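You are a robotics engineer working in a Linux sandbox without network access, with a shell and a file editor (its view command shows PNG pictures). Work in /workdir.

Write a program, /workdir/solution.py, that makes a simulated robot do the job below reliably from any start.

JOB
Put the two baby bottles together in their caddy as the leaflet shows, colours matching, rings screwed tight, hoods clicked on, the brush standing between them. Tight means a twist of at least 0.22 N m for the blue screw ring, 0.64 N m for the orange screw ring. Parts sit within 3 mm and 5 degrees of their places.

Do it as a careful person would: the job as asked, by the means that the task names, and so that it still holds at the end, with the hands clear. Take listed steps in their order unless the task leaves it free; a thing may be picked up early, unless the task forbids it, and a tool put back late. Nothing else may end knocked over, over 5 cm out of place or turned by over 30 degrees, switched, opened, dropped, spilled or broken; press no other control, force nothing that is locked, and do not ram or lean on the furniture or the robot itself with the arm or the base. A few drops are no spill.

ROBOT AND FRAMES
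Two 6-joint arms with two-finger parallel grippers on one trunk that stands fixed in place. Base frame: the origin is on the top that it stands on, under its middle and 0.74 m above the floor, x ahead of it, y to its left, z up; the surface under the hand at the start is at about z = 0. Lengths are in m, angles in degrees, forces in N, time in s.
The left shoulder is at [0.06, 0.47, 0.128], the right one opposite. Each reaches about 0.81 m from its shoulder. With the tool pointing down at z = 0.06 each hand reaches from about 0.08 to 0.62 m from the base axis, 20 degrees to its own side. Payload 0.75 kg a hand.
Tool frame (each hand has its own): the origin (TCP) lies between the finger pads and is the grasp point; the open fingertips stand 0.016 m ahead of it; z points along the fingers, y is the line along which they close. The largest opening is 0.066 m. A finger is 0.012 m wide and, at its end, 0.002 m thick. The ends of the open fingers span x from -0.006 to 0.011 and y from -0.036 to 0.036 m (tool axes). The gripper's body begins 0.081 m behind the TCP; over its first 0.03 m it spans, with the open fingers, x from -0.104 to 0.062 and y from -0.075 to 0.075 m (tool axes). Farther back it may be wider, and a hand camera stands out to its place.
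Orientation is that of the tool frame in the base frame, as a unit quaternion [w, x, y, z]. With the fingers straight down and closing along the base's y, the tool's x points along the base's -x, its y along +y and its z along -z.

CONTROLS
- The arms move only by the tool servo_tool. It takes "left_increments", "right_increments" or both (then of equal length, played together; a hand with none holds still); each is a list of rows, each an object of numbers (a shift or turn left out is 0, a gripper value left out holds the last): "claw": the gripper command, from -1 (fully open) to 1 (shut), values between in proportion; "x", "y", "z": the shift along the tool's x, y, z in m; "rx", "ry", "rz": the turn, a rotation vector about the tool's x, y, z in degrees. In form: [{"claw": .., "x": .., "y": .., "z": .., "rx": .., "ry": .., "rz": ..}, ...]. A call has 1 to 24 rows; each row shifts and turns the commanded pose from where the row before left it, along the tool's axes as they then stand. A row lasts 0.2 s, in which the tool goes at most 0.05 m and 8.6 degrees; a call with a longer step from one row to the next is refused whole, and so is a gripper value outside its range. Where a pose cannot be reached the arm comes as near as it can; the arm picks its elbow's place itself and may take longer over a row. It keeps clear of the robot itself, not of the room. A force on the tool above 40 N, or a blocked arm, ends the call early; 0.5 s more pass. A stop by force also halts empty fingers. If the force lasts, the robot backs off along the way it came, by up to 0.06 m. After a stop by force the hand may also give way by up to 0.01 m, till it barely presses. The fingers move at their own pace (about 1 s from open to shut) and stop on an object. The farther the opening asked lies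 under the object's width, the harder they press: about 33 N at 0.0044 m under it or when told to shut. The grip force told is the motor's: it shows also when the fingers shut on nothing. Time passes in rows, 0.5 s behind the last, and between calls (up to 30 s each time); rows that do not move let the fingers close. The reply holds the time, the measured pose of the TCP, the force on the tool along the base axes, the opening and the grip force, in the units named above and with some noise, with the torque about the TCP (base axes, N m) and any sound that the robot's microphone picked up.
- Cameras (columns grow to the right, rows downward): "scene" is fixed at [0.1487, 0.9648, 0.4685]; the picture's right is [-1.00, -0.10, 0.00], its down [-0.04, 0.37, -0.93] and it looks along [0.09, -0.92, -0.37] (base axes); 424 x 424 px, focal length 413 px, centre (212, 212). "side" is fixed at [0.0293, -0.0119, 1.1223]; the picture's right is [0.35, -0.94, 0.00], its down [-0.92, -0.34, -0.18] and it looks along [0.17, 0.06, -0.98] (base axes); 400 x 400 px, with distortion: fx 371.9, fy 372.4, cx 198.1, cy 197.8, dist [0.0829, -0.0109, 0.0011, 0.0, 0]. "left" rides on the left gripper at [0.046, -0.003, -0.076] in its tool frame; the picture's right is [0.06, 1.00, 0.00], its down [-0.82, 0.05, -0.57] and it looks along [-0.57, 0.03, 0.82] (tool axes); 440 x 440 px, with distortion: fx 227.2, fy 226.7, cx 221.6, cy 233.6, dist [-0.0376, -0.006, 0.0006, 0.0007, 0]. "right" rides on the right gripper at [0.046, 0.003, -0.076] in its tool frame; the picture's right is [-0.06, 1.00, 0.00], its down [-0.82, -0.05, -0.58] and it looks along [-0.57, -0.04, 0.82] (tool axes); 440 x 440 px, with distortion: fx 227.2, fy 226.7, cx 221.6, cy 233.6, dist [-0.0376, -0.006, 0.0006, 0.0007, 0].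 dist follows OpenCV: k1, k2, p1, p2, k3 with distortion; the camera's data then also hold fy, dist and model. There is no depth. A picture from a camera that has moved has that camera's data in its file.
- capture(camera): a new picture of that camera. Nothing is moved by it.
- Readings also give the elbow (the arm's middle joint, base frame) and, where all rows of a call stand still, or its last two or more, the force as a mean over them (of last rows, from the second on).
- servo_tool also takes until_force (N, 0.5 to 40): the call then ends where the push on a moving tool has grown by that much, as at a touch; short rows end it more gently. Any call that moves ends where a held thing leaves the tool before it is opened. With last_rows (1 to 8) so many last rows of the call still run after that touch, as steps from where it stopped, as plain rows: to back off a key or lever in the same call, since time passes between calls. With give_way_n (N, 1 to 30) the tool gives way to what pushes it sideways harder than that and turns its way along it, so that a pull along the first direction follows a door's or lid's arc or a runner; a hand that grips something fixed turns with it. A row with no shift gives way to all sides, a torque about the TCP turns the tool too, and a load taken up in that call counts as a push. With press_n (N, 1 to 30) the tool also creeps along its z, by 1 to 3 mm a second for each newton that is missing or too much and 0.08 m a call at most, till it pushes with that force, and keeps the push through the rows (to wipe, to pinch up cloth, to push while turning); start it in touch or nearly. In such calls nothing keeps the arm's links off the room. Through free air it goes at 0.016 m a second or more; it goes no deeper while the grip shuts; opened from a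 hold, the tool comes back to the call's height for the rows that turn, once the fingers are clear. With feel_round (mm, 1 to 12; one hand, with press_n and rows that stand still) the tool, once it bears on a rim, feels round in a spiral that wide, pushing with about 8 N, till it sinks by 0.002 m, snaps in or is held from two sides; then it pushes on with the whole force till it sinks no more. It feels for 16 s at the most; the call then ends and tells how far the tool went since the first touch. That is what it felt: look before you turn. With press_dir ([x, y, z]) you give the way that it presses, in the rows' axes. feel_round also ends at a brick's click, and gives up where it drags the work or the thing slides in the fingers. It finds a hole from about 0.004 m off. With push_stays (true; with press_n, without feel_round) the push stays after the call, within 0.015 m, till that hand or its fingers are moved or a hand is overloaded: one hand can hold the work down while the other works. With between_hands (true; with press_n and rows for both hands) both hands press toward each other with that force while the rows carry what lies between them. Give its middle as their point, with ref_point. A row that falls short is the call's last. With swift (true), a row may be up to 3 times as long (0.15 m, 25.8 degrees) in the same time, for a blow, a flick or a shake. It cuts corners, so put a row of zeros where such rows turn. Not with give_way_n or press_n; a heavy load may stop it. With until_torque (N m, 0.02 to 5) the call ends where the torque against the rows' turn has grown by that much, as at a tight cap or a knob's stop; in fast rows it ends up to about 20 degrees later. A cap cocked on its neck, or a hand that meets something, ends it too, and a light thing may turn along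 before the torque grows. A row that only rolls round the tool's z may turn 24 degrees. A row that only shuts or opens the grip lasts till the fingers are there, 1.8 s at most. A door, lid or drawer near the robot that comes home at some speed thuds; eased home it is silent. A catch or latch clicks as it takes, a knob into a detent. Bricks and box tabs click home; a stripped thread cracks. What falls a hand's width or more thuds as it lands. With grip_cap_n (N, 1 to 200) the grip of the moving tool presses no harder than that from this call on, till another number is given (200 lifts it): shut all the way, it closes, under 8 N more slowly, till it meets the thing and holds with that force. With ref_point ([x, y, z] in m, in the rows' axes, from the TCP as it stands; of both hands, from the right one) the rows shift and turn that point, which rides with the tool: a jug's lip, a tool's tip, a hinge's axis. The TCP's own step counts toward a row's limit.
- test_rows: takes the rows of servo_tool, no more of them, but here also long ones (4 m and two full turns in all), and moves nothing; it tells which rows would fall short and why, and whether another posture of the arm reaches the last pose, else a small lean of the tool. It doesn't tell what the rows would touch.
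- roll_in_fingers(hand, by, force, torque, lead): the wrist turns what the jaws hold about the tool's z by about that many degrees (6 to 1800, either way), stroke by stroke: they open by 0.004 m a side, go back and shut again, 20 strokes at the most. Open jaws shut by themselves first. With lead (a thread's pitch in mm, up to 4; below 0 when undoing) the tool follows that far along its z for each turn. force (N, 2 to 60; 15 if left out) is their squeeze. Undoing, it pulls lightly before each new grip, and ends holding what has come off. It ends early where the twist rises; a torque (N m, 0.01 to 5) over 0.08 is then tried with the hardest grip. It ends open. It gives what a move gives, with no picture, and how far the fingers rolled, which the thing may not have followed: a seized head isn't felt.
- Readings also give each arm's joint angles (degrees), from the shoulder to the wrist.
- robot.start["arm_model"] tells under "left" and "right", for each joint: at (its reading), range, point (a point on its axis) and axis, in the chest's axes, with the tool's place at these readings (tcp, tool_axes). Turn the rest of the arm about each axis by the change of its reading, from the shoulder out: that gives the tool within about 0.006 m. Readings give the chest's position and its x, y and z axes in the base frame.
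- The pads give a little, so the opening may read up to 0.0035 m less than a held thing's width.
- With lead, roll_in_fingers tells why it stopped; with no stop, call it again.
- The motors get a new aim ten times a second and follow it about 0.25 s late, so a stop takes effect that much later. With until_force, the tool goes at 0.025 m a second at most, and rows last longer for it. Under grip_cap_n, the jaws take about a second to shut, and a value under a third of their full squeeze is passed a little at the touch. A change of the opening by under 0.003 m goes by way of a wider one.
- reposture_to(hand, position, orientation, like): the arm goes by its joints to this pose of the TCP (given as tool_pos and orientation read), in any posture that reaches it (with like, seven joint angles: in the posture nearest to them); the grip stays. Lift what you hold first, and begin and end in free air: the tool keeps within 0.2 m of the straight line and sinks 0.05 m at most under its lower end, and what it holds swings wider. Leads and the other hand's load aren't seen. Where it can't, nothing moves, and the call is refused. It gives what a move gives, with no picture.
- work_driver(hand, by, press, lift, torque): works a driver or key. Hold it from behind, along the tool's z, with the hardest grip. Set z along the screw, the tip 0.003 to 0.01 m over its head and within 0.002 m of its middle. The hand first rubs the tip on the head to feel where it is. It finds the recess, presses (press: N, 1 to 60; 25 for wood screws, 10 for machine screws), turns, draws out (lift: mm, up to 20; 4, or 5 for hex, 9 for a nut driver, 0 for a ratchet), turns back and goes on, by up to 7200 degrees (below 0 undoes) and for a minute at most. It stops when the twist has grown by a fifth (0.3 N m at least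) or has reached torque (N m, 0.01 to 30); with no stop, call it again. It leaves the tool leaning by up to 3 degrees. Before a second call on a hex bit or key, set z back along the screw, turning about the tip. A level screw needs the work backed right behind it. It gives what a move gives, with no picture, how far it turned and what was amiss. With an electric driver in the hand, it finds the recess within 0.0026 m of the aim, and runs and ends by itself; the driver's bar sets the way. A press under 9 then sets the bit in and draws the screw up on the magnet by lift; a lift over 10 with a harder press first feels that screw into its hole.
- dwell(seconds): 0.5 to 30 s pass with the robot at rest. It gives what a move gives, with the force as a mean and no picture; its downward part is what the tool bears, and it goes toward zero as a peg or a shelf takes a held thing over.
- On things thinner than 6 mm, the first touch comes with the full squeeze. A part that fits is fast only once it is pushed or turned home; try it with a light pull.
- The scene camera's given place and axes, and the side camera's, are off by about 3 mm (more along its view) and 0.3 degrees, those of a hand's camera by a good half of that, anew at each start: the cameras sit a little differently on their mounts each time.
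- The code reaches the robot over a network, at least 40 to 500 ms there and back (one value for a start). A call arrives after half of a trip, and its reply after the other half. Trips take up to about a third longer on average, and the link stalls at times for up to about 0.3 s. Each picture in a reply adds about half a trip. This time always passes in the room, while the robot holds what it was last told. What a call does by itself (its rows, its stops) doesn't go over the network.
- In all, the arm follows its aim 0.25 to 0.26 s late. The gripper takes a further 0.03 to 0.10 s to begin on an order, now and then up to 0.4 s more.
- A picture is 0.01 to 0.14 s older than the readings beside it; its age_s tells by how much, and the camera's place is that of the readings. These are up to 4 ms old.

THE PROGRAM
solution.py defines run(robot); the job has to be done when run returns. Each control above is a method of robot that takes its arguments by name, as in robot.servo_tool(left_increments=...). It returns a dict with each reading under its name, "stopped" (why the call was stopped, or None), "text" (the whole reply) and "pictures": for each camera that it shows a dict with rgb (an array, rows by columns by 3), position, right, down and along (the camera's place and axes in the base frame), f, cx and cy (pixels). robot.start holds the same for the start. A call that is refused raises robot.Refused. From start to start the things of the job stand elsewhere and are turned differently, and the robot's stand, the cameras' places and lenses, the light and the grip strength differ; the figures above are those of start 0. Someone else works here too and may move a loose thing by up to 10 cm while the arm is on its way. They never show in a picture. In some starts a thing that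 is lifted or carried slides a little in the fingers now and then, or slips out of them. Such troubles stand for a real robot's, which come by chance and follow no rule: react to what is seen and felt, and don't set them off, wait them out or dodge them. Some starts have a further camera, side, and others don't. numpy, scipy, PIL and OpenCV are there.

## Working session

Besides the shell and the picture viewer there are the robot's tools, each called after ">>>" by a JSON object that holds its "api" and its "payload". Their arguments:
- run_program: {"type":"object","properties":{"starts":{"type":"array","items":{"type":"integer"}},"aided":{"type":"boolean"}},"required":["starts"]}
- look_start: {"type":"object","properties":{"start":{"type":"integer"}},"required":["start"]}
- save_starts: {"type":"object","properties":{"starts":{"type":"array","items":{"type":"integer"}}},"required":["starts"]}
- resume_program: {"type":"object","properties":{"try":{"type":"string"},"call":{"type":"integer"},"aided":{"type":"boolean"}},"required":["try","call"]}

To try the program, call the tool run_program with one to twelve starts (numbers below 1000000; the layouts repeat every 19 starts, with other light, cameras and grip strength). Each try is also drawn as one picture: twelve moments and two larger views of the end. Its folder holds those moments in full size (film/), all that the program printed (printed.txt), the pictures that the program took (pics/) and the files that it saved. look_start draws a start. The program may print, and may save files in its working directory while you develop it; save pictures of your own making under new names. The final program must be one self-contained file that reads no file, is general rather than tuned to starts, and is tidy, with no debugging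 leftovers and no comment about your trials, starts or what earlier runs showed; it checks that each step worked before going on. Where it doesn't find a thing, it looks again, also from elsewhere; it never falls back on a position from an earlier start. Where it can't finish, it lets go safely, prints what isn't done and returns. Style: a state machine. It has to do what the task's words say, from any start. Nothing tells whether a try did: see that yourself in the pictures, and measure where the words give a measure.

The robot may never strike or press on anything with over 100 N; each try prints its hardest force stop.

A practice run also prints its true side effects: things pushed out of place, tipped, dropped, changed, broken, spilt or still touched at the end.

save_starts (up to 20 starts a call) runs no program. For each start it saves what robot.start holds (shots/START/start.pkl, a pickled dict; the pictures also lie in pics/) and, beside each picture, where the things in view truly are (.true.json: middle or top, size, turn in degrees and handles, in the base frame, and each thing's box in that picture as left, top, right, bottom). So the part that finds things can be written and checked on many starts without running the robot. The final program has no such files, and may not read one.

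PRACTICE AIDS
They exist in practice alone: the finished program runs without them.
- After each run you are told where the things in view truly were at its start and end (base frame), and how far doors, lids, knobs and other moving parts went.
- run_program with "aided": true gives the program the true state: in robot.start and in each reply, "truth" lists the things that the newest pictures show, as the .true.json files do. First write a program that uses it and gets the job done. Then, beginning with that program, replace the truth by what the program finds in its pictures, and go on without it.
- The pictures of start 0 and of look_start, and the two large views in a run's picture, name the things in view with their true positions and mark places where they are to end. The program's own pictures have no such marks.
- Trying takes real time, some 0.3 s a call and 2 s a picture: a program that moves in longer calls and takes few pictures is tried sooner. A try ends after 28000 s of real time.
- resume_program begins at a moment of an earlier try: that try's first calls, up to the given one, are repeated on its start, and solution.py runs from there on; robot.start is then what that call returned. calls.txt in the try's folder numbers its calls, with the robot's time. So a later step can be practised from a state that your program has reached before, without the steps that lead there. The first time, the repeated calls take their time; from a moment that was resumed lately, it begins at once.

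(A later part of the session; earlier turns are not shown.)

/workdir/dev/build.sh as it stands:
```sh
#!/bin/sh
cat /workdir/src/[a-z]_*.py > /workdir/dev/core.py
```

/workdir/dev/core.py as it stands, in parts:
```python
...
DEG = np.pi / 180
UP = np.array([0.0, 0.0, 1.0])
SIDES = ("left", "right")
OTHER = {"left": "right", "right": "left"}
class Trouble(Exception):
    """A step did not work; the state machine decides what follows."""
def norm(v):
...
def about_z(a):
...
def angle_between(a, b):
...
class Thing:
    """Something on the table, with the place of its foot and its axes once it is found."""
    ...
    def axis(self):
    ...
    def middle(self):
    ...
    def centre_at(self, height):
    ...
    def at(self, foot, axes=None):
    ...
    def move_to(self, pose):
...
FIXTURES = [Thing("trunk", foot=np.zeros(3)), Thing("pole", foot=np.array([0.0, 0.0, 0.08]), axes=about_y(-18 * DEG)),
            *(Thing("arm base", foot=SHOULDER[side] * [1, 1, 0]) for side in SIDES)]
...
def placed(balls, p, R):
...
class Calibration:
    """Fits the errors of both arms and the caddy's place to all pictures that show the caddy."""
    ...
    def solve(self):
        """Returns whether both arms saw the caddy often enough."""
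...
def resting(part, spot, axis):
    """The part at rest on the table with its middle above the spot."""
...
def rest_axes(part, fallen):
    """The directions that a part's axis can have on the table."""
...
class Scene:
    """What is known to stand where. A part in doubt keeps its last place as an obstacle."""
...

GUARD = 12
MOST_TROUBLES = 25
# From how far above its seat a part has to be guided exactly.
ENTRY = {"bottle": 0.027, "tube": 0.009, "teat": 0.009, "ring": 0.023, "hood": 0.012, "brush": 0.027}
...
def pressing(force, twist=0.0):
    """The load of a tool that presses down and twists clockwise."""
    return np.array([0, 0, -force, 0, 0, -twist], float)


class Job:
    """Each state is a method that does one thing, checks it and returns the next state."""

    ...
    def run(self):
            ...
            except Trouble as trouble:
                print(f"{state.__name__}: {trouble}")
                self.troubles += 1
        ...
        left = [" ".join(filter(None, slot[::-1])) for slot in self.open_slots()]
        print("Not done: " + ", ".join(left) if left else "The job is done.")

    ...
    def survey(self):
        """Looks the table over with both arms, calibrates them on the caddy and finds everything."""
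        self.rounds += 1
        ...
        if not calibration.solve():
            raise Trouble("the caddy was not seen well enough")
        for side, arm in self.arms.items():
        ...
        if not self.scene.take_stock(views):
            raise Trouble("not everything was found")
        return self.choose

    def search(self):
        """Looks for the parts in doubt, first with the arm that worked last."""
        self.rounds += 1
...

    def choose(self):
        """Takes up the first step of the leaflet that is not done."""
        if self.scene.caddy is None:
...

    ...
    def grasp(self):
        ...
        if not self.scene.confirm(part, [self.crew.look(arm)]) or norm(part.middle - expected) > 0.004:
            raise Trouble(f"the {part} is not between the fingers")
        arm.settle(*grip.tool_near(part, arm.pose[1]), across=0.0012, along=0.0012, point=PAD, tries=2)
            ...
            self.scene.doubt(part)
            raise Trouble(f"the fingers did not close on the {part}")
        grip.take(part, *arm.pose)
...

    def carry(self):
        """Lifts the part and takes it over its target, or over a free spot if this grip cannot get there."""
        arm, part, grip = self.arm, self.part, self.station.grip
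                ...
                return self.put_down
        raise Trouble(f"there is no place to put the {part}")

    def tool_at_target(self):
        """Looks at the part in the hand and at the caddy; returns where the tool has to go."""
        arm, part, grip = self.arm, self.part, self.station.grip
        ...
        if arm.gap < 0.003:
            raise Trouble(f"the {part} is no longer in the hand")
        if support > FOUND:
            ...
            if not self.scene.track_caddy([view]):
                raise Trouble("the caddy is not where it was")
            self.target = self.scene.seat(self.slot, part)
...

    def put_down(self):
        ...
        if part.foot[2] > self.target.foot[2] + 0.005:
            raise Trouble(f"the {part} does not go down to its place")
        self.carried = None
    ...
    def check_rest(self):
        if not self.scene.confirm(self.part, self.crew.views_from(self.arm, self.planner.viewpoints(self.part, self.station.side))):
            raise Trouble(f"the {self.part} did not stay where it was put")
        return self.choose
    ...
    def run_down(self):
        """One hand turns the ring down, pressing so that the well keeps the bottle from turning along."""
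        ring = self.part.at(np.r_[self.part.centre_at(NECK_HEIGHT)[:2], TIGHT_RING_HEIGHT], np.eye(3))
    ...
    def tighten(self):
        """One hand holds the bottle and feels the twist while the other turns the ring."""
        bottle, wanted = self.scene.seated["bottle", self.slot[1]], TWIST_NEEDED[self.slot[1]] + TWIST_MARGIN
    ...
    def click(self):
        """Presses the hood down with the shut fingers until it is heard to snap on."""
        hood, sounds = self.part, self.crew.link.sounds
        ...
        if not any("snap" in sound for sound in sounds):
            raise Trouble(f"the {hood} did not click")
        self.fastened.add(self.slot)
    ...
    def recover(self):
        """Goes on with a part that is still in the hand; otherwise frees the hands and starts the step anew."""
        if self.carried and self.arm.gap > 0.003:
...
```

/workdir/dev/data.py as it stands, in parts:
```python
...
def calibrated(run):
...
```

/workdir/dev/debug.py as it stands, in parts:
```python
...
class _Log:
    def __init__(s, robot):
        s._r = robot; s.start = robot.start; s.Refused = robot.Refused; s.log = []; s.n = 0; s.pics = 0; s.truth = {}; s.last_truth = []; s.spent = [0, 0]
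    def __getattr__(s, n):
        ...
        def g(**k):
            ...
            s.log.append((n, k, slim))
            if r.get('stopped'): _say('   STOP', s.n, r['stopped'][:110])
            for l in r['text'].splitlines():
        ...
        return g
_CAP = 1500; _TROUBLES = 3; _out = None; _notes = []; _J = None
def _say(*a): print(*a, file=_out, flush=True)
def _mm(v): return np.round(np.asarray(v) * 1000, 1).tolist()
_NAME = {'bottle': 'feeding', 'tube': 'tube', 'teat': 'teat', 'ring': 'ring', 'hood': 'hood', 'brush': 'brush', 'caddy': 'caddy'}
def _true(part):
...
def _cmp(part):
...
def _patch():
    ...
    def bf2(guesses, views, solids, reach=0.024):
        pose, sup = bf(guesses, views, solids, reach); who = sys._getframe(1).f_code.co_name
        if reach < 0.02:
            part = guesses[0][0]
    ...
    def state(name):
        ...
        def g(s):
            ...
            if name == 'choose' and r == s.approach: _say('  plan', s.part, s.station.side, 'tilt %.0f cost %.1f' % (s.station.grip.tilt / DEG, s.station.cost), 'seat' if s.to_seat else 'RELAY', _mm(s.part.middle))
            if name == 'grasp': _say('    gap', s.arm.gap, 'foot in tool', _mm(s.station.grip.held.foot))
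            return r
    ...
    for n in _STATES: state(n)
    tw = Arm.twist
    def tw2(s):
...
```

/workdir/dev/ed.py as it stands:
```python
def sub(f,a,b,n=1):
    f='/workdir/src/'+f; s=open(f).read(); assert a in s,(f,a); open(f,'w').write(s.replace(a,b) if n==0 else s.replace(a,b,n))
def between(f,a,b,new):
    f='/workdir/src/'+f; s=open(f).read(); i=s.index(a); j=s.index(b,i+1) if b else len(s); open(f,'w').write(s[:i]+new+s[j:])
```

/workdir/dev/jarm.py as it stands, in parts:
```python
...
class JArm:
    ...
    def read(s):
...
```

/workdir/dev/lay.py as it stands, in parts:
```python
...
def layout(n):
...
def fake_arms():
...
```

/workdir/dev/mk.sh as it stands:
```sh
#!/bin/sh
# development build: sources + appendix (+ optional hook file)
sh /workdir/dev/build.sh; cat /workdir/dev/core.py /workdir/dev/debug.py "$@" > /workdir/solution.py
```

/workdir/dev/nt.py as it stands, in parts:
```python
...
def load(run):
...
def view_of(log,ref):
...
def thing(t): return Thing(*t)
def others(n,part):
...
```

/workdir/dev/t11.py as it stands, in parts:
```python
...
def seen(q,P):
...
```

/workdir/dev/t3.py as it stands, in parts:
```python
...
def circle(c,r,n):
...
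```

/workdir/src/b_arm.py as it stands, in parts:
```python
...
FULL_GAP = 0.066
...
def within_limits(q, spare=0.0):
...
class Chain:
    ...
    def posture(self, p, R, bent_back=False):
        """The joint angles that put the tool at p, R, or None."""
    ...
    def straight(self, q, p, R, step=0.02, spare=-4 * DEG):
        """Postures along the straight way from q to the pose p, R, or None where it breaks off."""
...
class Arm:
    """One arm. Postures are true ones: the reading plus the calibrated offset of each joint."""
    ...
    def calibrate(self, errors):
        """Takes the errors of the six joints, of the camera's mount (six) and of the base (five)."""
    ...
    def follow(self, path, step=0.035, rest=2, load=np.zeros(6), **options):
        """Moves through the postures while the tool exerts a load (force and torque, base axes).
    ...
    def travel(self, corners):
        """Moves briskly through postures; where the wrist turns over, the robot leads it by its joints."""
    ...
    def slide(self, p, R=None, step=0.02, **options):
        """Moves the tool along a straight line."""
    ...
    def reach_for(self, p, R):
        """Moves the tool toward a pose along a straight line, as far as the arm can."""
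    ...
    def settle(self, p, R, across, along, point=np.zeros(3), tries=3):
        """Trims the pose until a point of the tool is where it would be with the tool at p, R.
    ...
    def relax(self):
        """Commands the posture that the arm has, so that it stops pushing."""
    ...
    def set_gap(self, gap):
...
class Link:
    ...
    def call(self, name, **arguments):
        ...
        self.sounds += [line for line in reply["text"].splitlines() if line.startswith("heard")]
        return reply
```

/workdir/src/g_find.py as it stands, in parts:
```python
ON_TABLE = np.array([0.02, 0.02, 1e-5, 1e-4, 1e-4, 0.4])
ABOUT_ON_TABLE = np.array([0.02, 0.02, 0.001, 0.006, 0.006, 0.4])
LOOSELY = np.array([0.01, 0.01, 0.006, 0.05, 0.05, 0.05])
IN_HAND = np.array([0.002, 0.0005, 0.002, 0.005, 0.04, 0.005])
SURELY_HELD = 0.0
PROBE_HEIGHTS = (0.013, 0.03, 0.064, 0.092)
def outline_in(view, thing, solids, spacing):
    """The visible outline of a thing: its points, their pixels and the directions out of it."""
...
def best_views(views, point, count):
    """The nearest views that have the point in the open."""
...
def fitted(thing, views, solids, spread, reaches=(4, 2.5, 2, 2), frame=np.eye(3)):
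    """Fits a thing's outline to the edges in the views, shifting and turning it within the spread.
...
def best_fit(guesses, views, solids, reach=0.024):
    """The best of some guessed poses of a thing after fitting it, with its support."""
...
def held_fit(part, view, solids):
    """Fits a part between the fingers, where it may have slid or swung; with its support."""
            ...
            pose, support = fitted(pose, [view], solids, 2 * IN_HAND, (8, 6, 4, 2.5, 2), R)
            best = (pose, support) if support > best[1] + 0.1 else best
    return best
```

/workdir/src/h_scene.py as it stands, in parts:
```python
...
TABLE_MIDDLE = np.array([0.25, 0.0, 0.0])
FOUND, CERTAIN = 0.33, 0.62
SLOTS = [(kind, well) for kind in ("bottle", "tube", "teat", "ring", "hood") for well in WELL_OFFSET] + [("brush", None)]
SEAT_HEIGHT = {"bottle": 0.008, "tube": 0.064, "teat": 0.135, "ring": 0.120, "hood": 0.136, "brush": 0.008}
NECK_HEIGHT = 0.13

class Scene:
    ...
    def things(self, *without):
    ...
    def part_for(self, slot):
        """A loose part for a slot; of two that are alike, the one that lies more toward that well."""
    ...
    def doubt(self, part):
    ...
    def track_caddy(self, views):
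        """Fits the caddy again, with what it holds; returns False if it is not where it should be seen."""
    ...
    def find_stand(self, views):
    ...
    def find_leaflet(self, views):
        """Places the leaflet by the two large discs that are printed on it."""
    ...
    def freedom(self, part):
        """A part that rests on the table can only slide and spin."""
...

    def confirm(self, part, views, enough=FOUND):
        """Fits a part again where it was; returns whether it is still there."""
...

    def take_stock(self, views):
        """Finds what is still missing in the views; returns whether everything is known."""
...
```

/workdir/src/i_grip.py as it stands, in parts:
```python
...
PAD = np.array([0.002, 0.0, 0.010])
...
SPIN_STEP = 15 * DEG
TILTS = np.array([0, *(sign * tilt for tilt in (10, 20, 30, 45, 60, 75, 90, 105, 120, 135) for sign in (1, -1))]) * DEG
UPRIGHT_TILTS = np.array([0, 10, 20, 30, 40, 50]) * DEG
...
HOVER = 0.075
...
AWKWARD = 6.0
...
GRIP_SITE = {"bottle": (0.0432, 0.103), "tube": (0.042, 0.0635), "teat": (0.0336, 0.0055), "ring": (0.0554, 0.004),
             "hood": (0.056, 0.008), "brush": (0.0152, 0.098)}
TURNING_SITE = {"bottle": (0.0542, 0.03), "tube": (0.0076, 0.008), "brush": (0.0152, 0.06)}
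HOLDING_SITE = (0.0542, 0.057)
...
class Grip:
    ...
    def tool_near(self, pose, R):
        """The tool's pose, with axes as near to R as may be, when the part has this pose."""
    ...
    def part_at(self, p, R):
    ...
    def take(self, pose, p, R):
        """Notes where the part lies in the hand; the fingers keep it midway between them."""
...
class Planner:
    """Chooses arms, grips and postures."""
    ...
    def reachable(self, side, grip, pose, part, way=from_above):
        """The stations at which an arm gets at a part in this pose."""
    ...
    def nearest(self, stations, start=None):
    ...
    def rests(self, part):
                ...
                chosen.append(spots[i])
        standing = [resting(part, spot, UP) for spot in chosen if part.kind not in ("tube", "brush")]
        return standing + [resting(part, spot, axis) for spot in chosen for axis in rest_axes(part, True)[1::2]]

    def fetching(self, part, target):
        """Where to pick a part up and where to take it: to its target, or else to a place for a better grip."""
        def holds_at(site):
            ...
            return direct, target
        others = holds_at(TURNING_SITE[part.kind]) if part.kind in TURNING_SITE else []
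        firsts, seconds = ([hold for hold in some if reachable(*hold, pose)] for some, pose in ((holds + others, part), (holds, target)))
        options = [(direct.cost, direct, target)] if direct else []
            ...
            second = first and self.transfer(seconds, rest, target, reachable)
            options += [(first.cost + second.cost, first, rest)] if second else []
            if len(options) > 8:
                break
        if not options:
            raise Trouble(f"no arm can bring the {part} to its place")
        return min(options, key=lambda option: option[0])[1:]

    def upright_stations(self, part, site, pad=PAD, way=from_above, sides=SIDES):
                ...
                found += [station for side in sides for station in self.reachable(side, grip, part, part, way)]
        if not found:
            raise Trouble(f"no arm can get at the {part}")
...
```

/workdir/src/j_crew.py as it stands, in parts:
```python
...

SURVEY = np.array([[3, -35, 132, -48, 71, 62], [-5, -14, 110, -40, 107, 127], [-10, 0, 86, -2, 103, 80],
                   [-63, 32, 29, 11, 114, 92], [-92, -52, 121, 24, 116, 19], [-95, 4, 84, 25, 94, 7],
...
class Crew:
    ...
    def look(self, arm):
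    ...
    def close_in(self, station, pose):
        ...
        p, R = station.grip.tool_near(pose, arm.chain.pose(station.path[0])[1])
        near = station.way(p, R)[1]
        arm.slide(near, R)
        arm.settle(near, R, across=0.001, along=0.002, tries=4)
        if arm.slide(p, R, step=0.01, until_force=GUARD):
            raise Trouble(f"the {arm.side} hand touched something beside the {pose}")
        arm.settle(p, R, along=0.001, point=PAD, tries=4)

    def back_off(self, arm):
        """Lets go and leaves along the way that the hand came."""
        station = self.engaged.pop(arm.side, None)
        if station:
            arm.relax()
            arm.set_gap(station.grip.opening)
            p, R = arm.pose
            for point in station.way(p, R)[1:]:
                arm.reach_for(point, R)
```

```bash
cd /workdir/dev; export OMP_NUM_THREADS=1 OPENBLAS_NUM_THREADS=1; python3 - <<'E'
from ed import *
sub('i_grip.py','''TURNING_SITE = {"bottle": (0.0542, 0.03), "tube": (0.0076, 0.008), "brush": (0.0152, 0.06)}''','''TURNING_SITES = {"bottle": [(0.0542, 0.015), (0.0542, 0.06)], "tube": [(0.0076, 0.008), (0.0076, 0.035)],
                 "brush": [(0.0152, 0.005), (0.0152, 0.05)]}''')
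sub('i_grip.py','''        others = holds_at(TURNING_SITE[part.kind]) if part.kind in TURNING_SITE else []
''','''        others = [hold for site in TURNING_SITES.get(part.kind, []) for hold in holds_at(site)]
''')
# crew
between('j_crew.py','''        near = station.way(p, R)[1]''',None,'''        near = station.way(p, R)[1]
        arm.slide(near, R)
        arm.settle(near, R, across=0.0018, along=0.005, point=PAD)
        if arm.slide(p, R, step=0.01, until_force=GUARD):
            raise Trouble(f"the {arm.side} hand touched something beside the {pose}")
        arm.settle(p, R, across=0.0012, along=0.0013, point=PAD)

    def back_off(self, arm):
        """Lets go and leaves along the way that the hand came."""
        station = self.engaged.pop(arm.side, None)
        if station:
            arm.relax()
            if arm.gap > EMPTY:
                arm.set_gap(max(station.grip.opening, arm.gap_asked or 0))
            p, R = arm.pose
            for point in station.way(p, R)[1:] if station.way is from_behind else [p + HOVER * UP]:
                arm.reach_for(point, R)
''')
sub('j_crew.py','''SURVEY = ''','''GUARD = 12
EMPTY = 0.003
SURVEY = ''')
# scene
between('h_scene.py','''    def take_stock(''',None,'''    def review(self, views):
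        """Fits the parts that could have been pushed; doubts those that are not where they should be seen."""
        tops = {well: part for (_, well), part in sorted(self.seated.items(), key=lambda item: SLOTS.index(item[0]))}
        for part in self.loose + [part for part in tops.values() if part.kind in ("tube", "teat")]:
            if part not in self.doubted:
                near, solids = best_views(views, part.middle, 8), self.solids(part)
                pose, support = fitted(part, near, solids, self.freedom(part), (3, 2, 2))
                if support > FOUND and part in self.loose:
                    part.move_to(pose)
                if support < GONE and sum(len(outline_in(view, part, solids, 2.0)[0]) for view in near) > 80:
                    self.doubt(part)

    def take_stock(self, views):
        """Finds what is missing in the views; returns whether everything is known."""
        if not self.stand or fitted(self.stand, best_views(views, self.stand.middle, 8), self.solids(self.stand), ON_TABLE)[1] < GONE:
            self.find_stand(views)
        if not self.leaflet:
            self.find_leaflet(views)
        self.search(views)
        missing = len(self.doubted)
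        self.review(views)
        if len(self.doubted) > missing:
            self.search(views)
        return not self.doubted and self.stand is not None and self.leaflet is not None
''')
sub('h_scene.py','FOUND, CERTAIN = 0.33, 0.62','GONE, FOUND, CERTAIN = 0.18, 0.33, 0.62')
sub('h_scene.py','''    def confirm(''','''    def in_seat(self, slot, part, views):
        """Looks for a part at its seat and notes where it is. Returns whether it sits right, or None if it is not there."""
        seat, solids = self.seat(slot, part), self.solids(part)
        pose, support = best_fit([(seat, LOOSELY)], views, solids, 0.008)
        if support < FOUND:
            return None
        level, level_support = fitted(seat.at(np.r_[pose.middle[:2], seat.foot[2]]), views, solids, ABOUT_ON_TABLE)
        flush = level_support > 0.85 * support or (abs(pose.middle[2] - seat.middle[2]) < 0.0025 and angle_between(pose.axis, UP) < 4 * DEG)
        part.move_to(seat.at(np.r_[level.middle[:2], seat.foot[2]]) if flush else pose)
        if flush and norm(part.foot - seat.foot) < SEAT_PLAY:
            self.seated[slot] = part
        return slot in self.seated

    def confirm(''')
sub('h_scene.py','NECK_HEIGHT =','SEAT_PLAY = 0.003\nNECK_HEIGHT =')
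sub('g_find.py','SURELY_HELD = 0.0','SURELY_HELD = 0.3')
sub('g_find.py','''if support > best[1] + 0.1 else''','''if support > max(best[1] + 0.05, SURELY_HELD + 0.15) else''')
E
cat > ../src/k_job.py <<'E'


# ------------------------------------------------------------------------------ the state machine

MOST_TROUBLES = 30
MOST_FETCHES = 8
# For each part: from how far above its seat it is guided, and how high it may stay when it is home.
PLACING = {"bottle": (0.030, 0.007), "tube": (0.013, 0.0035), "teat": (0.011, 0.003), "ring": (0.026, 0.006),
           "hood": (0.016, 0.004), "brush": (0.030, 0.007)}
TWIST_NEEDED = {"blue": 0.22, "orange": 0.64}
TWIST_MARGIN = 0.1
TIGHT_RING_HEIGHT = 0.116
THREAD_SWEEP = 590 * DEG


def pressing(force, twist=0.0):
    """The load of a tool that presses down and twists clockwise."""
    return np.array([0, 0, -force, 0, 0, -twist], float)


class Job:
    """Each state is a method that does one thing, checks it and returns the next state."""

    def __init__(self, robot):
        self.crew = Crew(robot)
        self.arms, self.scene = self.crew.arms, self.crew.scene
        self.planner = Planner(self.arms, self.scene)
        self.fastened, self.fetches, self.troubles, self.rounds = set(), collections.Counter(), 0, 0
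        self.slot = self.part = self.target = self.station = self.carried = None
        self.to_seat = False

    @property
    def arm(self):
        return self.arms[self.station.side]

    def run(self):
        state = self.survey
        while state:
            try:
                state = state()
            except Trouble as trouble:
                print(f"{state.__name__}: {trouble}")
                self.troubles += 1
                if self.troubles > MOST_TROUBLES + 3:
                    break
                state = self.recover if self.troubles < MOST_TROUBLES else self.give_up
        left = [" ".join(filter(None, slot[::-1])) for slot in self.open_slots()]
        print("Not done: " + ", ".join(left) if left else "The job is done.")

    def open_slots(self):
        return [slot for slot in SLOTS if slot not in self.scene.seated or (slot[0] in ("ring", "hood") and slot not in self.fastened)]

    def close_views(self, part):
        return self.crew.views_from(self.arm, self.planner.viewpoints(part, self.station.side))

    # Finding the things.

    def survey(self):
        """Looks the table over with both arms, calibrates them on the caddy and finds everything."""
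        self.rounds += 1
        views = [view for arm in self.arms.values() for view in self.crew.tour(arm, self.rounds - 1)]
        calibration = Calibration(views)
        if not calibration.solve():
            raise Trouble("the caddy was not seen well enough")
        for side, arm in self.arms.items():
            arm.calibrate(calibration.errors[side])
        self.scene.caddy = calibration.caddy
        if not self.scene.take_stock(views):
            raise Trouble("not everything was found")
        return self.choose

    def search(self):
        """Looks for the parts in doubt, first with the arm that worked last."""
        self.rounds += 1
        views = []
        for side in (self.station.side, OTHER[self.station.side]) if self.station else SIDES:
            views += self.crew.tour(self.arms[side], self.rounds - 1)
            self.scene.track_caddy(views)
            if self.scene.take_stock(views):
                return self.choose
        raise Trouble("not found: " + ", ".join(map(str, self.scene.doubted)))

    def choose(self):
        """Takes up the first step of the leaflet that is not done."""
        if self.scene.caddy is None:
            return self.survey
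        if self.scene.doubted or self.scene.stand is None or self.scene.leaflet is None:
            return self.search
        if not self.open_slots():
            return self.finish
        self.slot = self.open_slots()[0]
        self.fetches[self.slot] += 1
        if self.fetches[self.slot] > MOST_FETCHES:
            return self.give_up
        if self.slot in self.scene.seated:
            self.part = self.scene.seated[self.slot]
            return self.run_down if self.part.kind == "ring" else self.click
        self.part = self.scene.part_for(self.slot)
        seat = self.scene.seat(self.slot, self.part)
        self.station, self.target = self.planner.fetching(self.part, seat)
        if not self.station:
            self.scene.doubt(self.part)
            raise Trouble(f"no arm can bring the {self.part} to its place")
        self.to_seat = self.target is seat
        return self.approach

    # Moving a part.

    def approach(self):
        """Brings the open hand over the part and makes sure that the part is still there."""
        part, expected = self.part, self.part.middle
        arm = self.crew.arrive(self.station)
        p, R = arm.pose
        if R[2, 2] > -0.8:
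            arm.slide(p - 0.5 * HOVER * UP)
        if not self.scene.confirm(part, [self.crew.look(arm)]):
            if not self.scene.confirm(part, self.close_views(part)):
                self.scene.doubt(part)
                raise Trouble(f"the {part} is not where it was")
            self.crew.arrive(self.station)
        return self.grasp if norm(part.middle - expected) < 0.006 else self.choose

    def grasp(self):
        arm, part, grip = self.arm, self.part, self.station.grip
        self.crew.close_in(self.station, part)
        expected = part.middle
        if not self.scene.confirm(part, [self.crew.look(arm)], GONE) or norm(part.middle - expected) > 0.005:
            self.scene.doubt(part)
            raise Trouble(f"the {part} is not between the fingers")
        arm.settle(*grip.tool_near(part, arm.pose[1]), across=0.0015, along=0.0015, point=PAD, tries=2)
        arm.set_gap(0)
        if abs(arm.gap - grip.width + 0.001) > 0.004:
            self.scene.doubt(part)
            raise Trouble(f"the fingers did not close on the {part}")
        grip.take(part, *arm.pose)
        self.carried = part
        self.crew.link.sounds.clear()
        return self.carry

    def carry(self):
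        """Lifts the part and takes it over its target, or over a free spot if this grip cannot get there."""
        arm, part, grip = self.arm, self.part, self.station.grip
        if self.crew.engaged.pop(arm.side, None):
            p, R = arm.pose
            arm.reach_for(p + HOVER * UP, R)
        for target in itertools.chain([self.target], self.planner.rests(part)):
            station = self.planner.nearest(self.planner.reachable(arm.side, grip, target, part))
            if station:
                self.station, self.target, self.to_seat = station, target, self.to_seat and target is self.target
                self.crew.go(arm, station.path[-1], part, grip)
                return self.put_down
        raise Trouble(f"there is no place to put the {part}")

    def tool_at_target(self):
        """Looks at the part in the hand and at the caddy; returns where the tool has to go."""
        arm, part, grip = self.arm, self.part, self.station.grip
        view = self.crew.look(arm)
        if arm.gap < EMPTY:
            raise Trouble(f"the {part} is no longer in the hand")
        pose, support = held_fit(grip.part_at(*view.tool), view, self.scene.solids(part))
        if support > GONE:
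            grip.take(pose, *view.tool)
        part.move_to(grip.part_at(*view.tool))
        if self.to_seat:
            if not self.scene.track_caddy([view]):
                raise Trouble("the caddy is not where it was")
            self.target = self.scene.seat(self.slot, part)
        return grip.tool_near(self.target, arm.chain.pose(self.station.path[0])[1])

    def put_down(self):
        """Lines the part up just above its place and lowers it till it bears; tries anew if it catches."""
        arm, part, grip = self.arm, self.part, self.station.grip
        entry, slack = PLACING[part.kind] if self.to_seat else (0.012, 0.008)
        p, R = self.tool_at_target()
        self.crew.engaged[arm.side] = self.station
        arm.settle(p + HOVER * UP, R, across=0.005, along=0.01, point=grip.held.foot, tries=2)
        for _ in range(4):
            arm.slide(p + entry * UP, R)
            arm.settle(p + entry * UP, R, across=0.002, along=0.004, point=grip.held.foot, tries=2)
            p, R = self.tool_at_target()
            arm.settle(p + entry * UP, R, across=0.0006, along=0.004, point=grip.held.foot, tries=5)
            bottom = np.r_[arm.pose[0][:2], p[2] - 0.004 * self.to_seat]
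            arm.slide(bottom, step=0.005, until_force=GUARD)
            part.move_to(grip.part_at(*arm.pose))
            if arm.pose[0][2] < p[2] + slack:
                self.carried = None
                part.move_to(self.target)
                self.crew.back_off(arm)
                return self.check_seat if self.to_seat else self.check_rest
            arm.slide(p + (entry + 0.012) * UP, R)
        raise Trouble(f"the {part} does not go down to its place")

    def check_rest(self):
        if not self.scene.confirm(self.part, self.close_views(self.part)):
            self.scene.doubt(self.part)
            raise Trouble(f"the {self.part} did not stay where it was put")
        return self.choose

    def check_seat(self):
        """A part that does not sit right stays a loose one, to be fetched and placed again."""
        part = self.part
        part.move_to(self.scene.seat(self.slot, part))
        views = self.close_views(part)
        self.scene.track_caddy(views)
        sits = self.scene.in_seat(self.slot, part, views)
        if sits is None:
            self.scene.doubt(part)
        if not sits:
            raise Trouble(f"the {part} does not sit in its place")
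        return self.choose

    # Fastening.

    def ring_in_place(self):
        return self.part.at(np.r_[self.part.centre_at(NECK_HEIGHT)[:2], TIGHT_RING_HEIGHT], np.eye(3))

    def wind_back(self, arm, stroke):
        """Takes the open hand back around the ring to the start of its stroke."""
        arm.set_gap(FULL_GAP)
        path = [station.path[0] for station in stroke]
        reached = int(np.argmin([travel(arm.q, q) for q in path]))
        arm.follow(path[reached::-1])
        arm.settle(*arm.chain.pose(path[0]), across=0.001, along=0.0015, point=PAD)

    def run_down(self):
        """One hand turns the ring down, pressing so that the well keeps the bottle from turning along."""
        ring = self.ring_in_place()
        stroke = self.planner.running_down(ring)
        self.station = stroke[0]
        arm = self.crew.arrive(self.station)
        self.crew.close_in(self.station, ring)
        for count in range(int(np.ceil(THREAD_SWEEP / SPIN_STEP / (len(stroke) - 1)))):
            if count:
                self.wind_back(arm, stroke)
            self.grip_ring(arm)
            arm.follow([arm.q], load=pressing(15), rest=1)
            resisted = arm.follow([station.path[0] for station in stroke[1:]], load=pressing(15), until_torque=0.15)
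            arm.relax()
            if resisted:
                break
        self.crew.back_off(arm)
        return self.tighten

    def grip_ring(self, arm):
        arm.set_gap(0)
        if abs(arm.gap - GRIP_SITE["ring"][0] + 0.001) > 0.005:
            raise Trouble(f"the fingers did not close on the {self.part}")

    def tighten(self):
        """One hand holds the bottle and feels the twist while the other turns the ring."""
        ring, wanted = self.ring_in_place(), TWIST_NEEDED[self.slot[1]] + TWIST_MARGIN
        bottle = self.scene.seated["bottle", self.slot[1]].at(np.r_[ring.foot[:2], SEAT_HEIGHT["bottle"]], np.eye(3))
        hold, stroke = self.planner.tightening(bottle, ring)
        holder = self.crew.arrive(hold)
        self.crew.close_in(hold, bottle)
        holder.set_gap(0)
        if abs(holder.gap - HOLDING_SITE[0] + 0.001) > 0.005:
            raise Trouble(f"the fingers did not close on the {bottle}")
        turner, sweep = self.crew.arrive(stroke[0]), SPIN_STEP * (len(stroke) - 1)
        self.crew.close_in(stroke[0], ring)
        for count in range(int(THREAD_SWEEP / sweep)):
            if count:
                self.wind_back(turner, stroke)
            self.grip_ring(turner)
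            if self.twist_ring(holder, turner, ring, sweep, wanted):
                self.fastened.add(self.slot)
                break
        for arm in (turner, holder):
            self.crew.back_off(arm)
        if self.slot not in self.fastened:
            raise Trouble(f"the {ring} does not become tight")
        self.part.move_to(ring)
        return self.choose

    def twist_ring(self, holder, turner, ring, sweep, wanted):
        """Turns in small steps; returns whether the holding hand came to feel the wanted twist."""
        (p, R), held, unloaded = turner.pose, holder.q, holder.twist
        angle, twist = 0.0, 0.0
        while angle < sweep and twist < wanted:
            angle += (2 if twist > 0.1 else 4) * DEG
            swing = about_z(-angle)
            q = turner.chain.posture(ring.foot + swing @ (p - ring.foot), swing @ R, turner.q[4] < 0)
            if not within_limits(q, -3 * DEG):
                break
            if twist > 0.1:
                holder.follow([held], load=pressing(0, -twist), rest=0)
            turner.follow([q], load=pressing(4, twist))
            twist = max(unloaded - holder.twist, 0.0)
        for share in (0.5, 0.0):
            holder.follow([held], load=pressing(0, -share * twist), rest=0)
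            turner.follow([turner.q], load=pressing(0, share * twist), rest=1)
        return twist >= wanted

    def click(self):
        """Presses the hood down with the shut fingers until it is heard to snap on."""
        hood, link = self.part, self.crew.link
        if not link.heard("snap"):
            self.station = self.planner.nearest(self.planner.upright_stations(hood, (0.0, hood.shape.height + 0.003)))
            arm = self.crew.arrive(self.station)
            self.crew.close_in(self.station, hood)
            p, R = arm.pose
            touching = arm.chain.straight(arm.q, p - 0.004 * UP, R)
            for force in (4, 10, 18, 26):
                if touching and not link.heard("snap"):
                    arm.follow(touching, step=0.006, load=pressing(force))
            self.crew.back_off(arm)
        if not link.heard("snap"):
            del self.scene.seated[self.slot]
            raise Trouble(f"the {hood} did not click")
        self.fastened.add(self.slot)
        return self.choose

    # Ending.

    def finish(self):
        for arm in self.arms.values():
            self.crew.park(arm)

    def recover(self):
        """Goes on with a part that is still in the hand; otherwise frees the hands and starts the step anew."""
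        if self.carried and self.arm.gap > EMPTY:
            return self.carry
        lost, self.carried = self.carried, None
        over_seat = lost and self.to_seat and norm((self.station.grip.part_at(*self.arm.pose).middle - self.target.middle)[:2]) < 0.02
        for side in reversed(list(self.crew.engaged)):
            self.crew.back_off(self.arms[side])
        if over_seat:
            return self.check_seat
        if lost:
            self.scene.doubt(lost)
            lost.foot = None
        return self.choose

    def give_up(self):
        for side in reversed(list(self.crew.engaged)):
            self.crew.back_off(self.arms[side])
        return self.finish


def run(robot):
    Job(robot).run()
E
python3 - <<'E'
from ed import *
sub('b_arm.py','''        return reply

''','''        return reply

    def heard(self, sound):
        return any(sound in line for line in self.sounds)
''')
sub('i_grip.py','''        if not options:
            raise Trouble(f"no arm can bring the {part} to its place")
        return min(options, key=lambda option: option[0])[1:]
''','''        return min(options, key=lambda option: option[0], default=(0, None, None))[1:]
''')
s=open('debug.py').read()
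s=s.replace("""            if r.get('stopped'): _say""","""            for t in r.get('truth', []):
                same = [o for o in s.known if o['name'] == t['name']]
                d = lambda o: np.linalg.norm(np.subtract(o['centre'], t['centre']))
                if len(same) < (2 if t['name'] in ('vent tube', 'bottle teat') or 'tube' in t['name'] or 'teat' in t['name'] else 1) and all(d(o) > .03 for o in same): s.known.append(dict(t)); continue
                o = min(same, key=d); held = _J and _J.carried and _NAME[_J.carried.kind] in t['name']
                if d(o) > .006 and not held and not ('ring' in t['name'] and d(o) < .008): _say('    MOVED', s.n, t['name'], o['centre'], o['tilt'], '->', t['centre'], t['tilt'])
                o.update(t)
            if r.get('stopped'): _say""").replace("s.spent = [0, 0]","s.spent = [0, 0]; s.known = []")
s=s.replace("if reach < 0.02:","if reach < 0.02 and len(guesses) == 1:")
s=s.replace("""            if name == 'grasp':""","""            if name == 'check_seat': _say('    seated off', _mm(s.part.foot - s.scene.seat(s.slot, s.part).foot), _cmp(s.part))
            if name == 'grasp':""")
s=s.replace("_CAP = 1500; _TROUBLES = 3","_CAP = 1900; _TROUBLES = 5")
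s=s.replace("""    tw = Arm.twist""","""    sl = Arm.slide
    def sl2(s, p, R=None, step=0.02, **o):
        p0 = s.pose[0]; r = sl(s, p, R, step, **o)
        if step == 0.005: _say('    lowered', _mm(s.pose[0] - p0), 'left', _mm(s.pose[0][2] - p[2] - .004), 'foot off', _mm(_J.station.grip.part_at(*s.pose).foot - _J.target.foot), 'F', np.round(s.force, 1))
        return r
    Arm.slide = sl2
    tw = Arm.twist""")
open('debug.py','w').write(s)
E
tail -22 ../src/b_arm.py; sh mk.sh; cd ..; python3 -c "import solution"; python3 - <<'E'
import pickle
log,n=pickle.load(open('/workdir/runs/027_start1/notes.pkl','rb'))
print({t['name'] for l in log for t in l[2].get('truth',[])})
E
```

```text
class Link:
    """The connection to the robot, with its latest readings."""

    def __init__(self, robot):
        self.robot, self.state, self.sounds = robot, robot.start, []
        self.arms = {side: Arm(self, side) for side in SIDES}

    def call(self, name, **arguments):
        try:
            reply = getattr(self.robot, name)(**arguments)
        except self.robot.Refused as refusal:
            raise Trouble(f"the robot refused {name}: {refusal}") from refusal
        if "left_tool_pos" in reply:
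            self.state = reply
        self.sounds += [line for line in reply["text"].splitlines() if line.startswith("heard")]
        return reply

    def heard(self, sound):
        return any(sound in line for line in self.sounds)

{'blue feeding bottle', 'bottle caddy', 'mug', 'blue screw ring', 'orange feeding bottle', 'bottle teat', 'blue bottle hood', 'green vent tube', 'orange screw ring', 'leaflet', 'orange bottle hood', 'teat brush', 'drip stand'}
```

```bash
cd /workdir/dev; export OMP_NUM_THREADS=1 OPENBLAS_NUM_THREADS=1; python3 - <<'E'
from ed import *
sub('j_crew.py','''        arm.slide(near, R)
''','''        arm.settle(np.r_[near[:2], arm.pose[0][2]], R, across=0.004, along=0.02, point=PAD, tries=2)
        arm.slide(near, R)
''')
s=open('debug.py').read()
s=s.replace("t['name'] in ('vent tube', 'bottle teat') or 'tube' in t['name'] or 'teat' in t['name']","t['name'] in ('green vent tube', 'bottle teat')").replace("'teat': 'teat'","'teat': 'bottle teat'")
open('debug.py','w').write(s)
E
sh mk.sh; cat > t28.py <<'E'
# replay all close-up fits of the last runs with the present code
from nt import *
import sys
for run in sys.argv[1:]:
    log,notes=load(run); out={}
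    for n in notes:
        V=[view_of(log,r) for r in n['views']]; p=thing(n['part']); S=others(n,p)
        if n['kind']=='held':
            f,s=held_fit(p,V[0],S); R=V[0].tool[1]; x='%.2f'%s+('!' if angle_between(f.axis,p.axis)>4*DEG or norm(f.middle-p.middle)>.003 else '')
        elif n['kind']=='confirm':
            f,s=best_fit([(p,Scene().freedom(p))],V,S,0.012); x='%.2f'%s
        else: continue
        out.setdefault((n['kind'],p.kind),[]).append(x)
    print(run)
    for k,v in out.items(): print('  ',k,' '.join(v))
E
python3 t28.py 027_start0 027_start1 027_start2 027_start3 026_start0; python3 - <<'E'
import sys; sys.path.insert(0,'/workdir/dev')
from lay import *
arms=fake_arms()
for n in range(19):
    sc=layout(n); pl=Planner(arms,sc); o=[]; t0=time.time()
    for slot in SLOTS:
        p=sc.part_for(slot); seat=sc.seat(slot,p); st,tg=pl.fetching(p,seat)
        o.append('%s%.0f/%.1f%s'%(st.side[0],st.grip.tilt/DEG,st.cost,'' if tg is seat else 'R') if st else 'FAIL')
        p.move_to(seat); sc.seated[slot]=p
        if st and tg is seat:
            v=pl.viewpoints(p,st.side); o[-1]+='' if len(v)==2 else '(1)'
    print(n,' '.join(o),'%.0fs'%(time.time()-t0),flush=True)
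E
```

```text
027_start0
   ('confirm', 'bottle') 0.83 0.70 0.78 0.70
   ('held', 'bottle') 0.50 0.48 0.49 0.42 0.53 0.38 0.33 0.42
   ('confirm', 'tube') 0.70 0.45 0.71 0.39
027_start1
   ('confirm', 'bottle') 0.76 0.68 0.79 0.69
   ('held', 'bottle') 0.51 0.47 0.58 0.60!
   ('confirm', 'tube') 0.82 0.77 0.83 0.65
   ('held', 'tube') 0.73 0.80 0.66 0.67
   ('confirm', 'teat') 0.82 0.84 0.80 0.72
   ('held', 'teat') 0.78 0.77 0.75 0.67
   ('confirm', 'ring') 0.75 0.64 0.77 0.80
   ('held', 'ring') 0.81 0.74 0.63 0.60
   ('confirm', 'hood') 0.90 0.85 0.90 0.90
   ('held', 'hood') 0.71 0.67 0.73 0.56
   ('confirm', 'brush') 0.00 0.27 0.23 0.30
027_start2
   ('confirm', 'bottle') 0.79 0.58 0.78 0.73
   ('held', 'bottle') 0.62 0.59 0.52 0.54
   ('confirm', 'tube') 0.83 0.66 0.78 0.06
   ('held', 'tube') 0.67 0.75
027_start3
   ('confirm', 'bottle') 0.80 0.67 0.42 0.33 0.42 0.29 0.56
026_start0
   ('confirm', 'bottle') 0.81 0.69
   ('held', 'bottle') 0.48 0.52! 0.58!
0 l0/0.3 r0/0.3 l0/0.5 r10/0.7 l0/0.5 r0/0.6 l0/0.6 r0/0.6 l0/0.4 r0/0.4 l-10/2.1 12s
1 l0/0.4 r0/0.3 l20/0.9 l30/1.2(1) l0/0.7 r0/0.5 l0/0.5 r0/0.4 l0/0.5 r0/0.3 r0/1.6 12s
2 l20/0.9 r0/0.3 l20/0.9(1) r20/1.1 l-20/1.0(1) r0/0.4 r0/0.5 r0/0.3 l20/0.9(1) r0/0.3 r-10/1.6 13s
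3 l0/0.4 r0/0.3 l0/0.4 r0/0.4 l0/0.6 r0/0.6 l0/0.5 r0/0.5 l0/0.4 r0/0.3 r-10/2.1 11s
4 l0/0.3 r0/0.4 l0/0.4 r0/0.6 l0/0.7 r0/0.4 l0/0.4 r0/0.5 l0/0.4 r-10/0.7 l0/1.4 11s
5 l10/0.6 r0/0.3 l10/0.7 r0/0.8 l-10/0.8 r0/0.6 l-10/0.8 r0/0.6 l10/0.7 r0/0.3 r0/1.1 15s
6 l0/0.3 r0/0.3 FAIL r0/0.4 l0/1.8 r0/0.4 l0/0.7 r0/0.6 l0/0.4 r0/0.4 l0/1.3 18s
7 l0/0.3 r0/0.3 l0/0.5 FAIL l0/0.4 r0/0.4 l0/0.7 r0/0.5 l0/0.4 r0/0.5 l-10/1.7 12s
8 l0/0.5 r0/0.3 l0/0.4 l30/1.2(1) l0/0.6 r0/0.4 l0/0.4 r0/0.4 l0/0.5 r0/0.4 r0/1.7 11s
9 l0/0.3 r0/0.3 l0/0.5 r0/0.6 l0/0.5 r0/0.6 l0/0.5 r0/0.5 l0/0.4 r0/0.4 r-10/2.0 11s
10 l0/0.4 r0/0.3 r10/0.6 r0/0.3 l0/0.4 r0/0.5 l0/0.6 r0/0.8 l0/0.5 r0/0.5 r-10/1.9 10s
11 l0/0.4 r0/0.3 r10/0.8 r0/0.3 l0/0.5 r0/0.6 l0/0.4 r0/0.4 l0/0.4 r0/0.4 r-10/2.0 11s
12 l0/0.4 r0/0.3 l-60/1.5 r0/0.4 l0/0.5 r0/0.5 l0/0.4 r0/0.6 l0/0.4 r0/0.5 r-60/2.7 10s
13 l0/0.3 r0/0.3 l0/0.3 r0/0.5 l0/0.5 r0/0.8 l0/0.6 r0/0.5 l0/0.5 r0/0.4 l0/1.6 8s
14 l0/0.4 r0/0.3 l0/0.4 r0/0.4 l0/0.5 r0/0.6 l0/0.6 r0/0.3 l0/0.5 r0/0.4 r-10/1.9 8s
15 l0/0.4 r0/0.3 l-45/2.9 r0/0.4 l0/0.6 r0/0.5 l0/0.5 r0/0.6 l0/0.5 r0/0.4 r-10/2.0 9s
16 l0/0.4 r0/0.3 l0/0.5 r10/0.9 r10/0.9(1) r0/0.6 l0/0.6 r0/0.4 l0/0.7 r0/0.4 r-60/2.4 10s
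17 l0/0.3 r0/0.3 l0/0.4 l20/1.1 l0/0.6 r0/0.9 l0/0.5 r0/0.5 l0/0.4 r0/0.4 r-10/2.1 9s
18 l0/0.4 r0/0.3 l0/0.6 r0/0.4 l0/0.5 r0/0.9 l0/0.6 r0/0.5 l0/0.5 r0/0.4 r0/1.0 9s
```

```bash
cd /workdir/dev; export OMP_NUM_THREADS=1 OPENBLAS_NUM_THREADS=1; cat > t29.py <<'E'
from lay import *
def topview(sc,extra=(),k=900):
    im=np.full((int(1.0*k),int(.8*k),3),255,np.uint8); P=lambda p:(int((p[0]+.05)*k),int((.5-p[1])*k))
    col={'blue':(0,0,255),'orange':(255,128,0),'green':(0,160,0),'cream':(190,190,100),'purple':(140,0,160),'wood':(150,100,30)}
    for t in sc.things()+FIXTURES:
        if isinstance(t.shape,Block):
            for a,b,_,_ in t.shape.edges: cv2.line(im,P(t.foot+t.axes@a),P(t.foot+t.axes@b),col.get(t.colour,(0,0,0)),1)
        else:
            for b in placed(t.shape.balls,t.foot,t.axes): cv2.circle(im,P(b),int(b[3]*k),col.get(t.colour,(180,180,180)),1)
    for b in extra: cv2.circle(im,P(b),int(b[3]*k),(255,0,0),1)
    return im
if __name__=='__main__':
    ims=[]
    for n in (6,7,12,15,16):
        sc=layout(n); ims.append(topview(sc,k=480))
        print(n,[(str(p),p.middle,p.axis) for p in sc.parts if p.kind in('tube','brush')],sc.leaflet.foot)
    cv2.imwrite('/workdir/v/a.png',np.hstack(ims)[...,::-1])
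E
python3 t29.py
```

```text
6 [('green tube', array([ 0.29, -0.08,  0.05]), array([0., 0., 1.])), ('green tube', array([0.4 , 0.01, 0.04]), array([ 0.,  0., -1.])), ('purple brush', array([0.29, 0.  , 0.08]), array([0., 0., 1.]))] [ 0.52 -0.03  0.  ]
7 [('green tube', array([0.3 , 0.12, 0.01]), array([0.74, 0.62, 0.27])), ('green tube', array([0.11, 0.22, 0.04]), array([0., 0., 1.])), ('purple brush', array([0.36, 0.05, 0.08]), array([0., 0., 1.]))] [0.56 0.1  0.  ]
12 [('green tube', array([ 0.31, -0.2 ,  0.04]), array([0., 0., 1.])), ('green tube', array([0.44, 0.05, 0.01]), array([0.74, 0.62, 0.27])), ('purple brush', array([ 0.43, -0.02,  0.08]), array([0., 0., 1.]))] [0.61 0.   0.  ]
15 [('green tube', array([0.43, 0.03, 0.04]), array([0., 0., 1.])), ('green tube', array([ 0.22, -0.23,  0.04]), array([0., 0., 1.])), ('purple brush', array([ 0.41, -0.03,  0.08]), array([0., 0., 1.]))] [ 0.63 -0.11  0.  ]
16 [('green tube', array([ 0.42, -0.09,  0.05]), array([0., 0., 1.])), ('green tube', array([ 0.2 , -0.04,  0.04]), array([0., 0., 1.])), ('purple brush', array([ 0.43, -0.03,  0.08]), array([0., 0., 1.]))] [0.61 0.06 0.  ]
```

View /workdir/v/a.png

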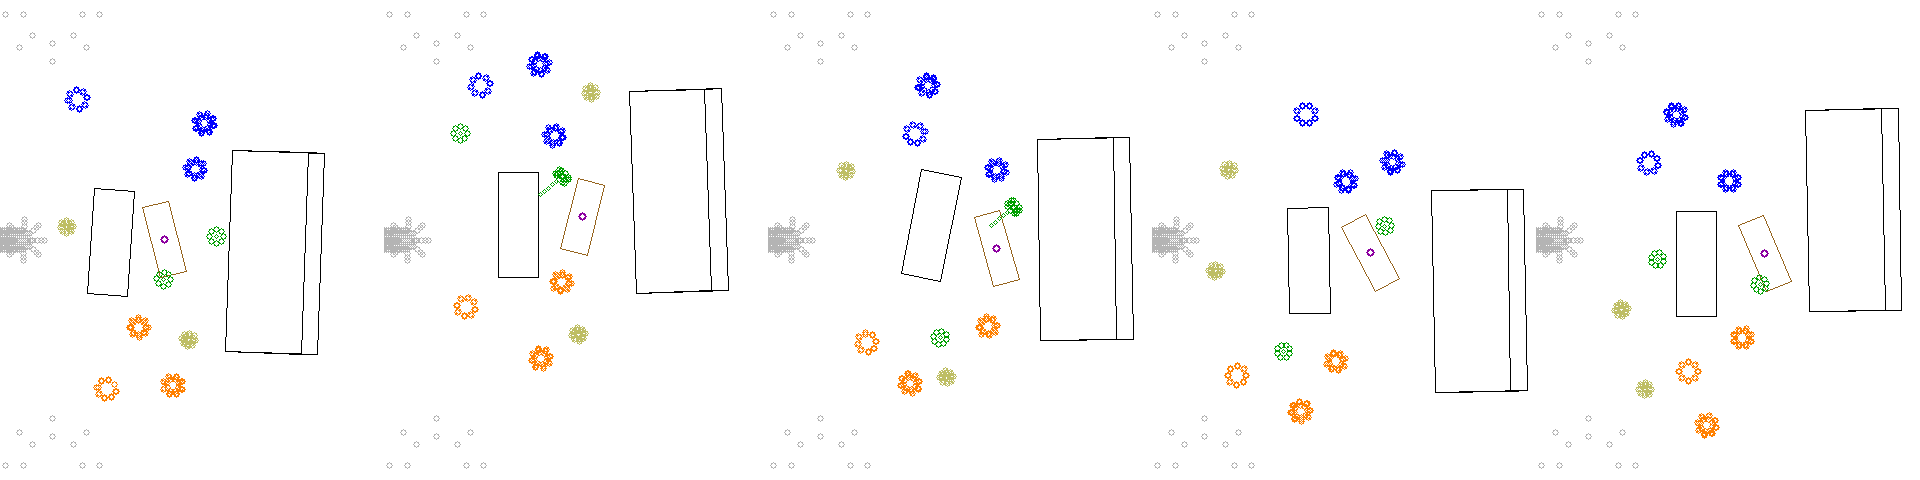

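```bash
cd /workdir/dev; export OMP_NUM_THREADS=1 OPENBLAS_NUM_THREADS=1; python3 - <<'E'
from ed import *
sub('i_grip.py','''90, 105, 120, 135) for sign in (1, -1))]) * DEG''','''90, 105, 120, 135, 150, 165) for sign in (1, -1)), 180]) * DEG''')
between('i_grip.py','''        standing = [resting(''','''    def fetching''','''        ends = [UP] * (part.kind not in ("tube", "brush")) + [-UP] * (part.axis[2] < -0.9 and part.kind != "brush")
        return [resting(part, spot, axis) for spot in chosen for axis in ends + rest_axes(part, True)[1::2]]

''')
between('i_grip.py','''            options += [(first.cost + second.cost, first, rest)] if second else []''','''        return min(options''','''            options += [(first.cost + (second.cost if second else 3 * AWKWARD), first, rest)] if first else []
            if sum(cost < 3 * AWKWARD for cost, *_ in options) > 8:
                break
''')
sub('i_grip.py','''"""Where to pick a part up and where to take it: to its target, or else to a place for a better grip."""''','''"""Where to pick a part up and where to take it: to its target, or else to a free spot for a better grip."""''')
E
sh mk.sh; cat > t30.py <<'E'
from t29 import *
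import sys
arms=fake_arms()
for run in sys.argv[1:]:
    f=f'/workdir/v/scene_{run}.pkl'
    if not os.path.exists(f):
        V,T,cad=calibrated(run); sc=Scene(); sc.caddy=cad; print(sc.take_stock(V)); pickle.dump([(t.kind,t.colour,t.foot,t.axes) for t in [sc.caddy,sc.stand,sc.leaflet]+sc.parts],open(f,'wb'))
    L=[Thing(*t) for t in pickle.load(open(f,'rb'))]; sc=Scene(); sc.caddy,sc.stand,sc.leaflet,*sc.parts=L; sc.doubted=[]; pl=Planner(arms,sc)
    for slot in SLOTS[:4]:
        p=sc.part_for(slot); seat=sc.seat(slot,p)
        for k in range(4):
            t0=time.time(); st,tg=pl.fetching(p,seat)
            print(run,slot,p.middle,p.axis,'%s %.0f w%.3f cost %.1f'%(st.side,st.grip.tilt/DEG,st.grip.width,st.cost) if st else 'FAIL','%.0fs'%(time.time()-t0))
            if not st or tg is seat: break
            p.move_to(tg)
        p.move_to(seat); sc.seated[slot]=p
E
python3 t30.py 024_start6 024_start7 025_start50
```

```text
True
024_start6 ('bottle', 'blue') [0.36 0.15 0.06] [-0.01  0.    1.  ] left 0 w0.043 cost 0.4 1s
024_start6 ('bottle', 'orange') [ 0.24 -0.18  0.06] [0. 0. 1.] right 0 w0.043 cost 0.3 1s
024_start6 ('tube', 'blue') [0.4  0.01 0.04] [ 0.01 -0.   -1.  ] left -165 w0.008 cost 0.9 20s
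024_start6 ('tube', 'blue') [0.36 0.14 0.04] [ 0.  0. -1.] left -105 w0.008 cost 2.1 16s
024_start6 ('tube', 'blue') [0.26 0.32 0.01] [0.74 0.62 0.27] left 60 w0.042 cost 1.3 1s
024_start6 ('tube', 'orange') [ 0.29 -0.08  0.05] [ 0.01 -0.03  1.  ] right 0 w0.042 cost 0.4 0s
True
024_start7 ('bottle', 'blue') [0.3  0.22 0.06] [ 0. -0.  1.] left 0 w0.043 cost 0.3 0s
024_start7 ('bottle', 'orange') [ 0.32 -0.09  0.06] [-0.  0.  1.] right 0 w0.043 cost 0.3 1s
024_start7 ('tube', 'blue') [0.11 0.22 0.04] [-0. -0.  1.] left 0 w0.042 cost 0.5 1s
024_start7 ('tube', 'orange') [0.3  0.12 0.01] [-0.24  0.93  0.26] left -60 w0.042 cost 1.8 1s
True
025_start50 ('bottle', 'blue') [0.43 0.15 0.06] [-0.  0.  1.] left 0 w0.043 cost 0.4 0s
025_start50 ('bottle', 'orange') [ 0.41 -0.18  0.06] [-0.  0.  1.] right 0 w0.043 cost 0.4 0s
025_start50 ('tube', 'blue') [0.44 0.06 0.01] [-0.27  0.93  0.27] left -45 w0.042 cost 1.3 1s
025_start50 ('tube', 'orange') [ 0.31 -0.2   0.04] [-0.  0.  1.] right 0 w0.042 cost 0.4 0s
```

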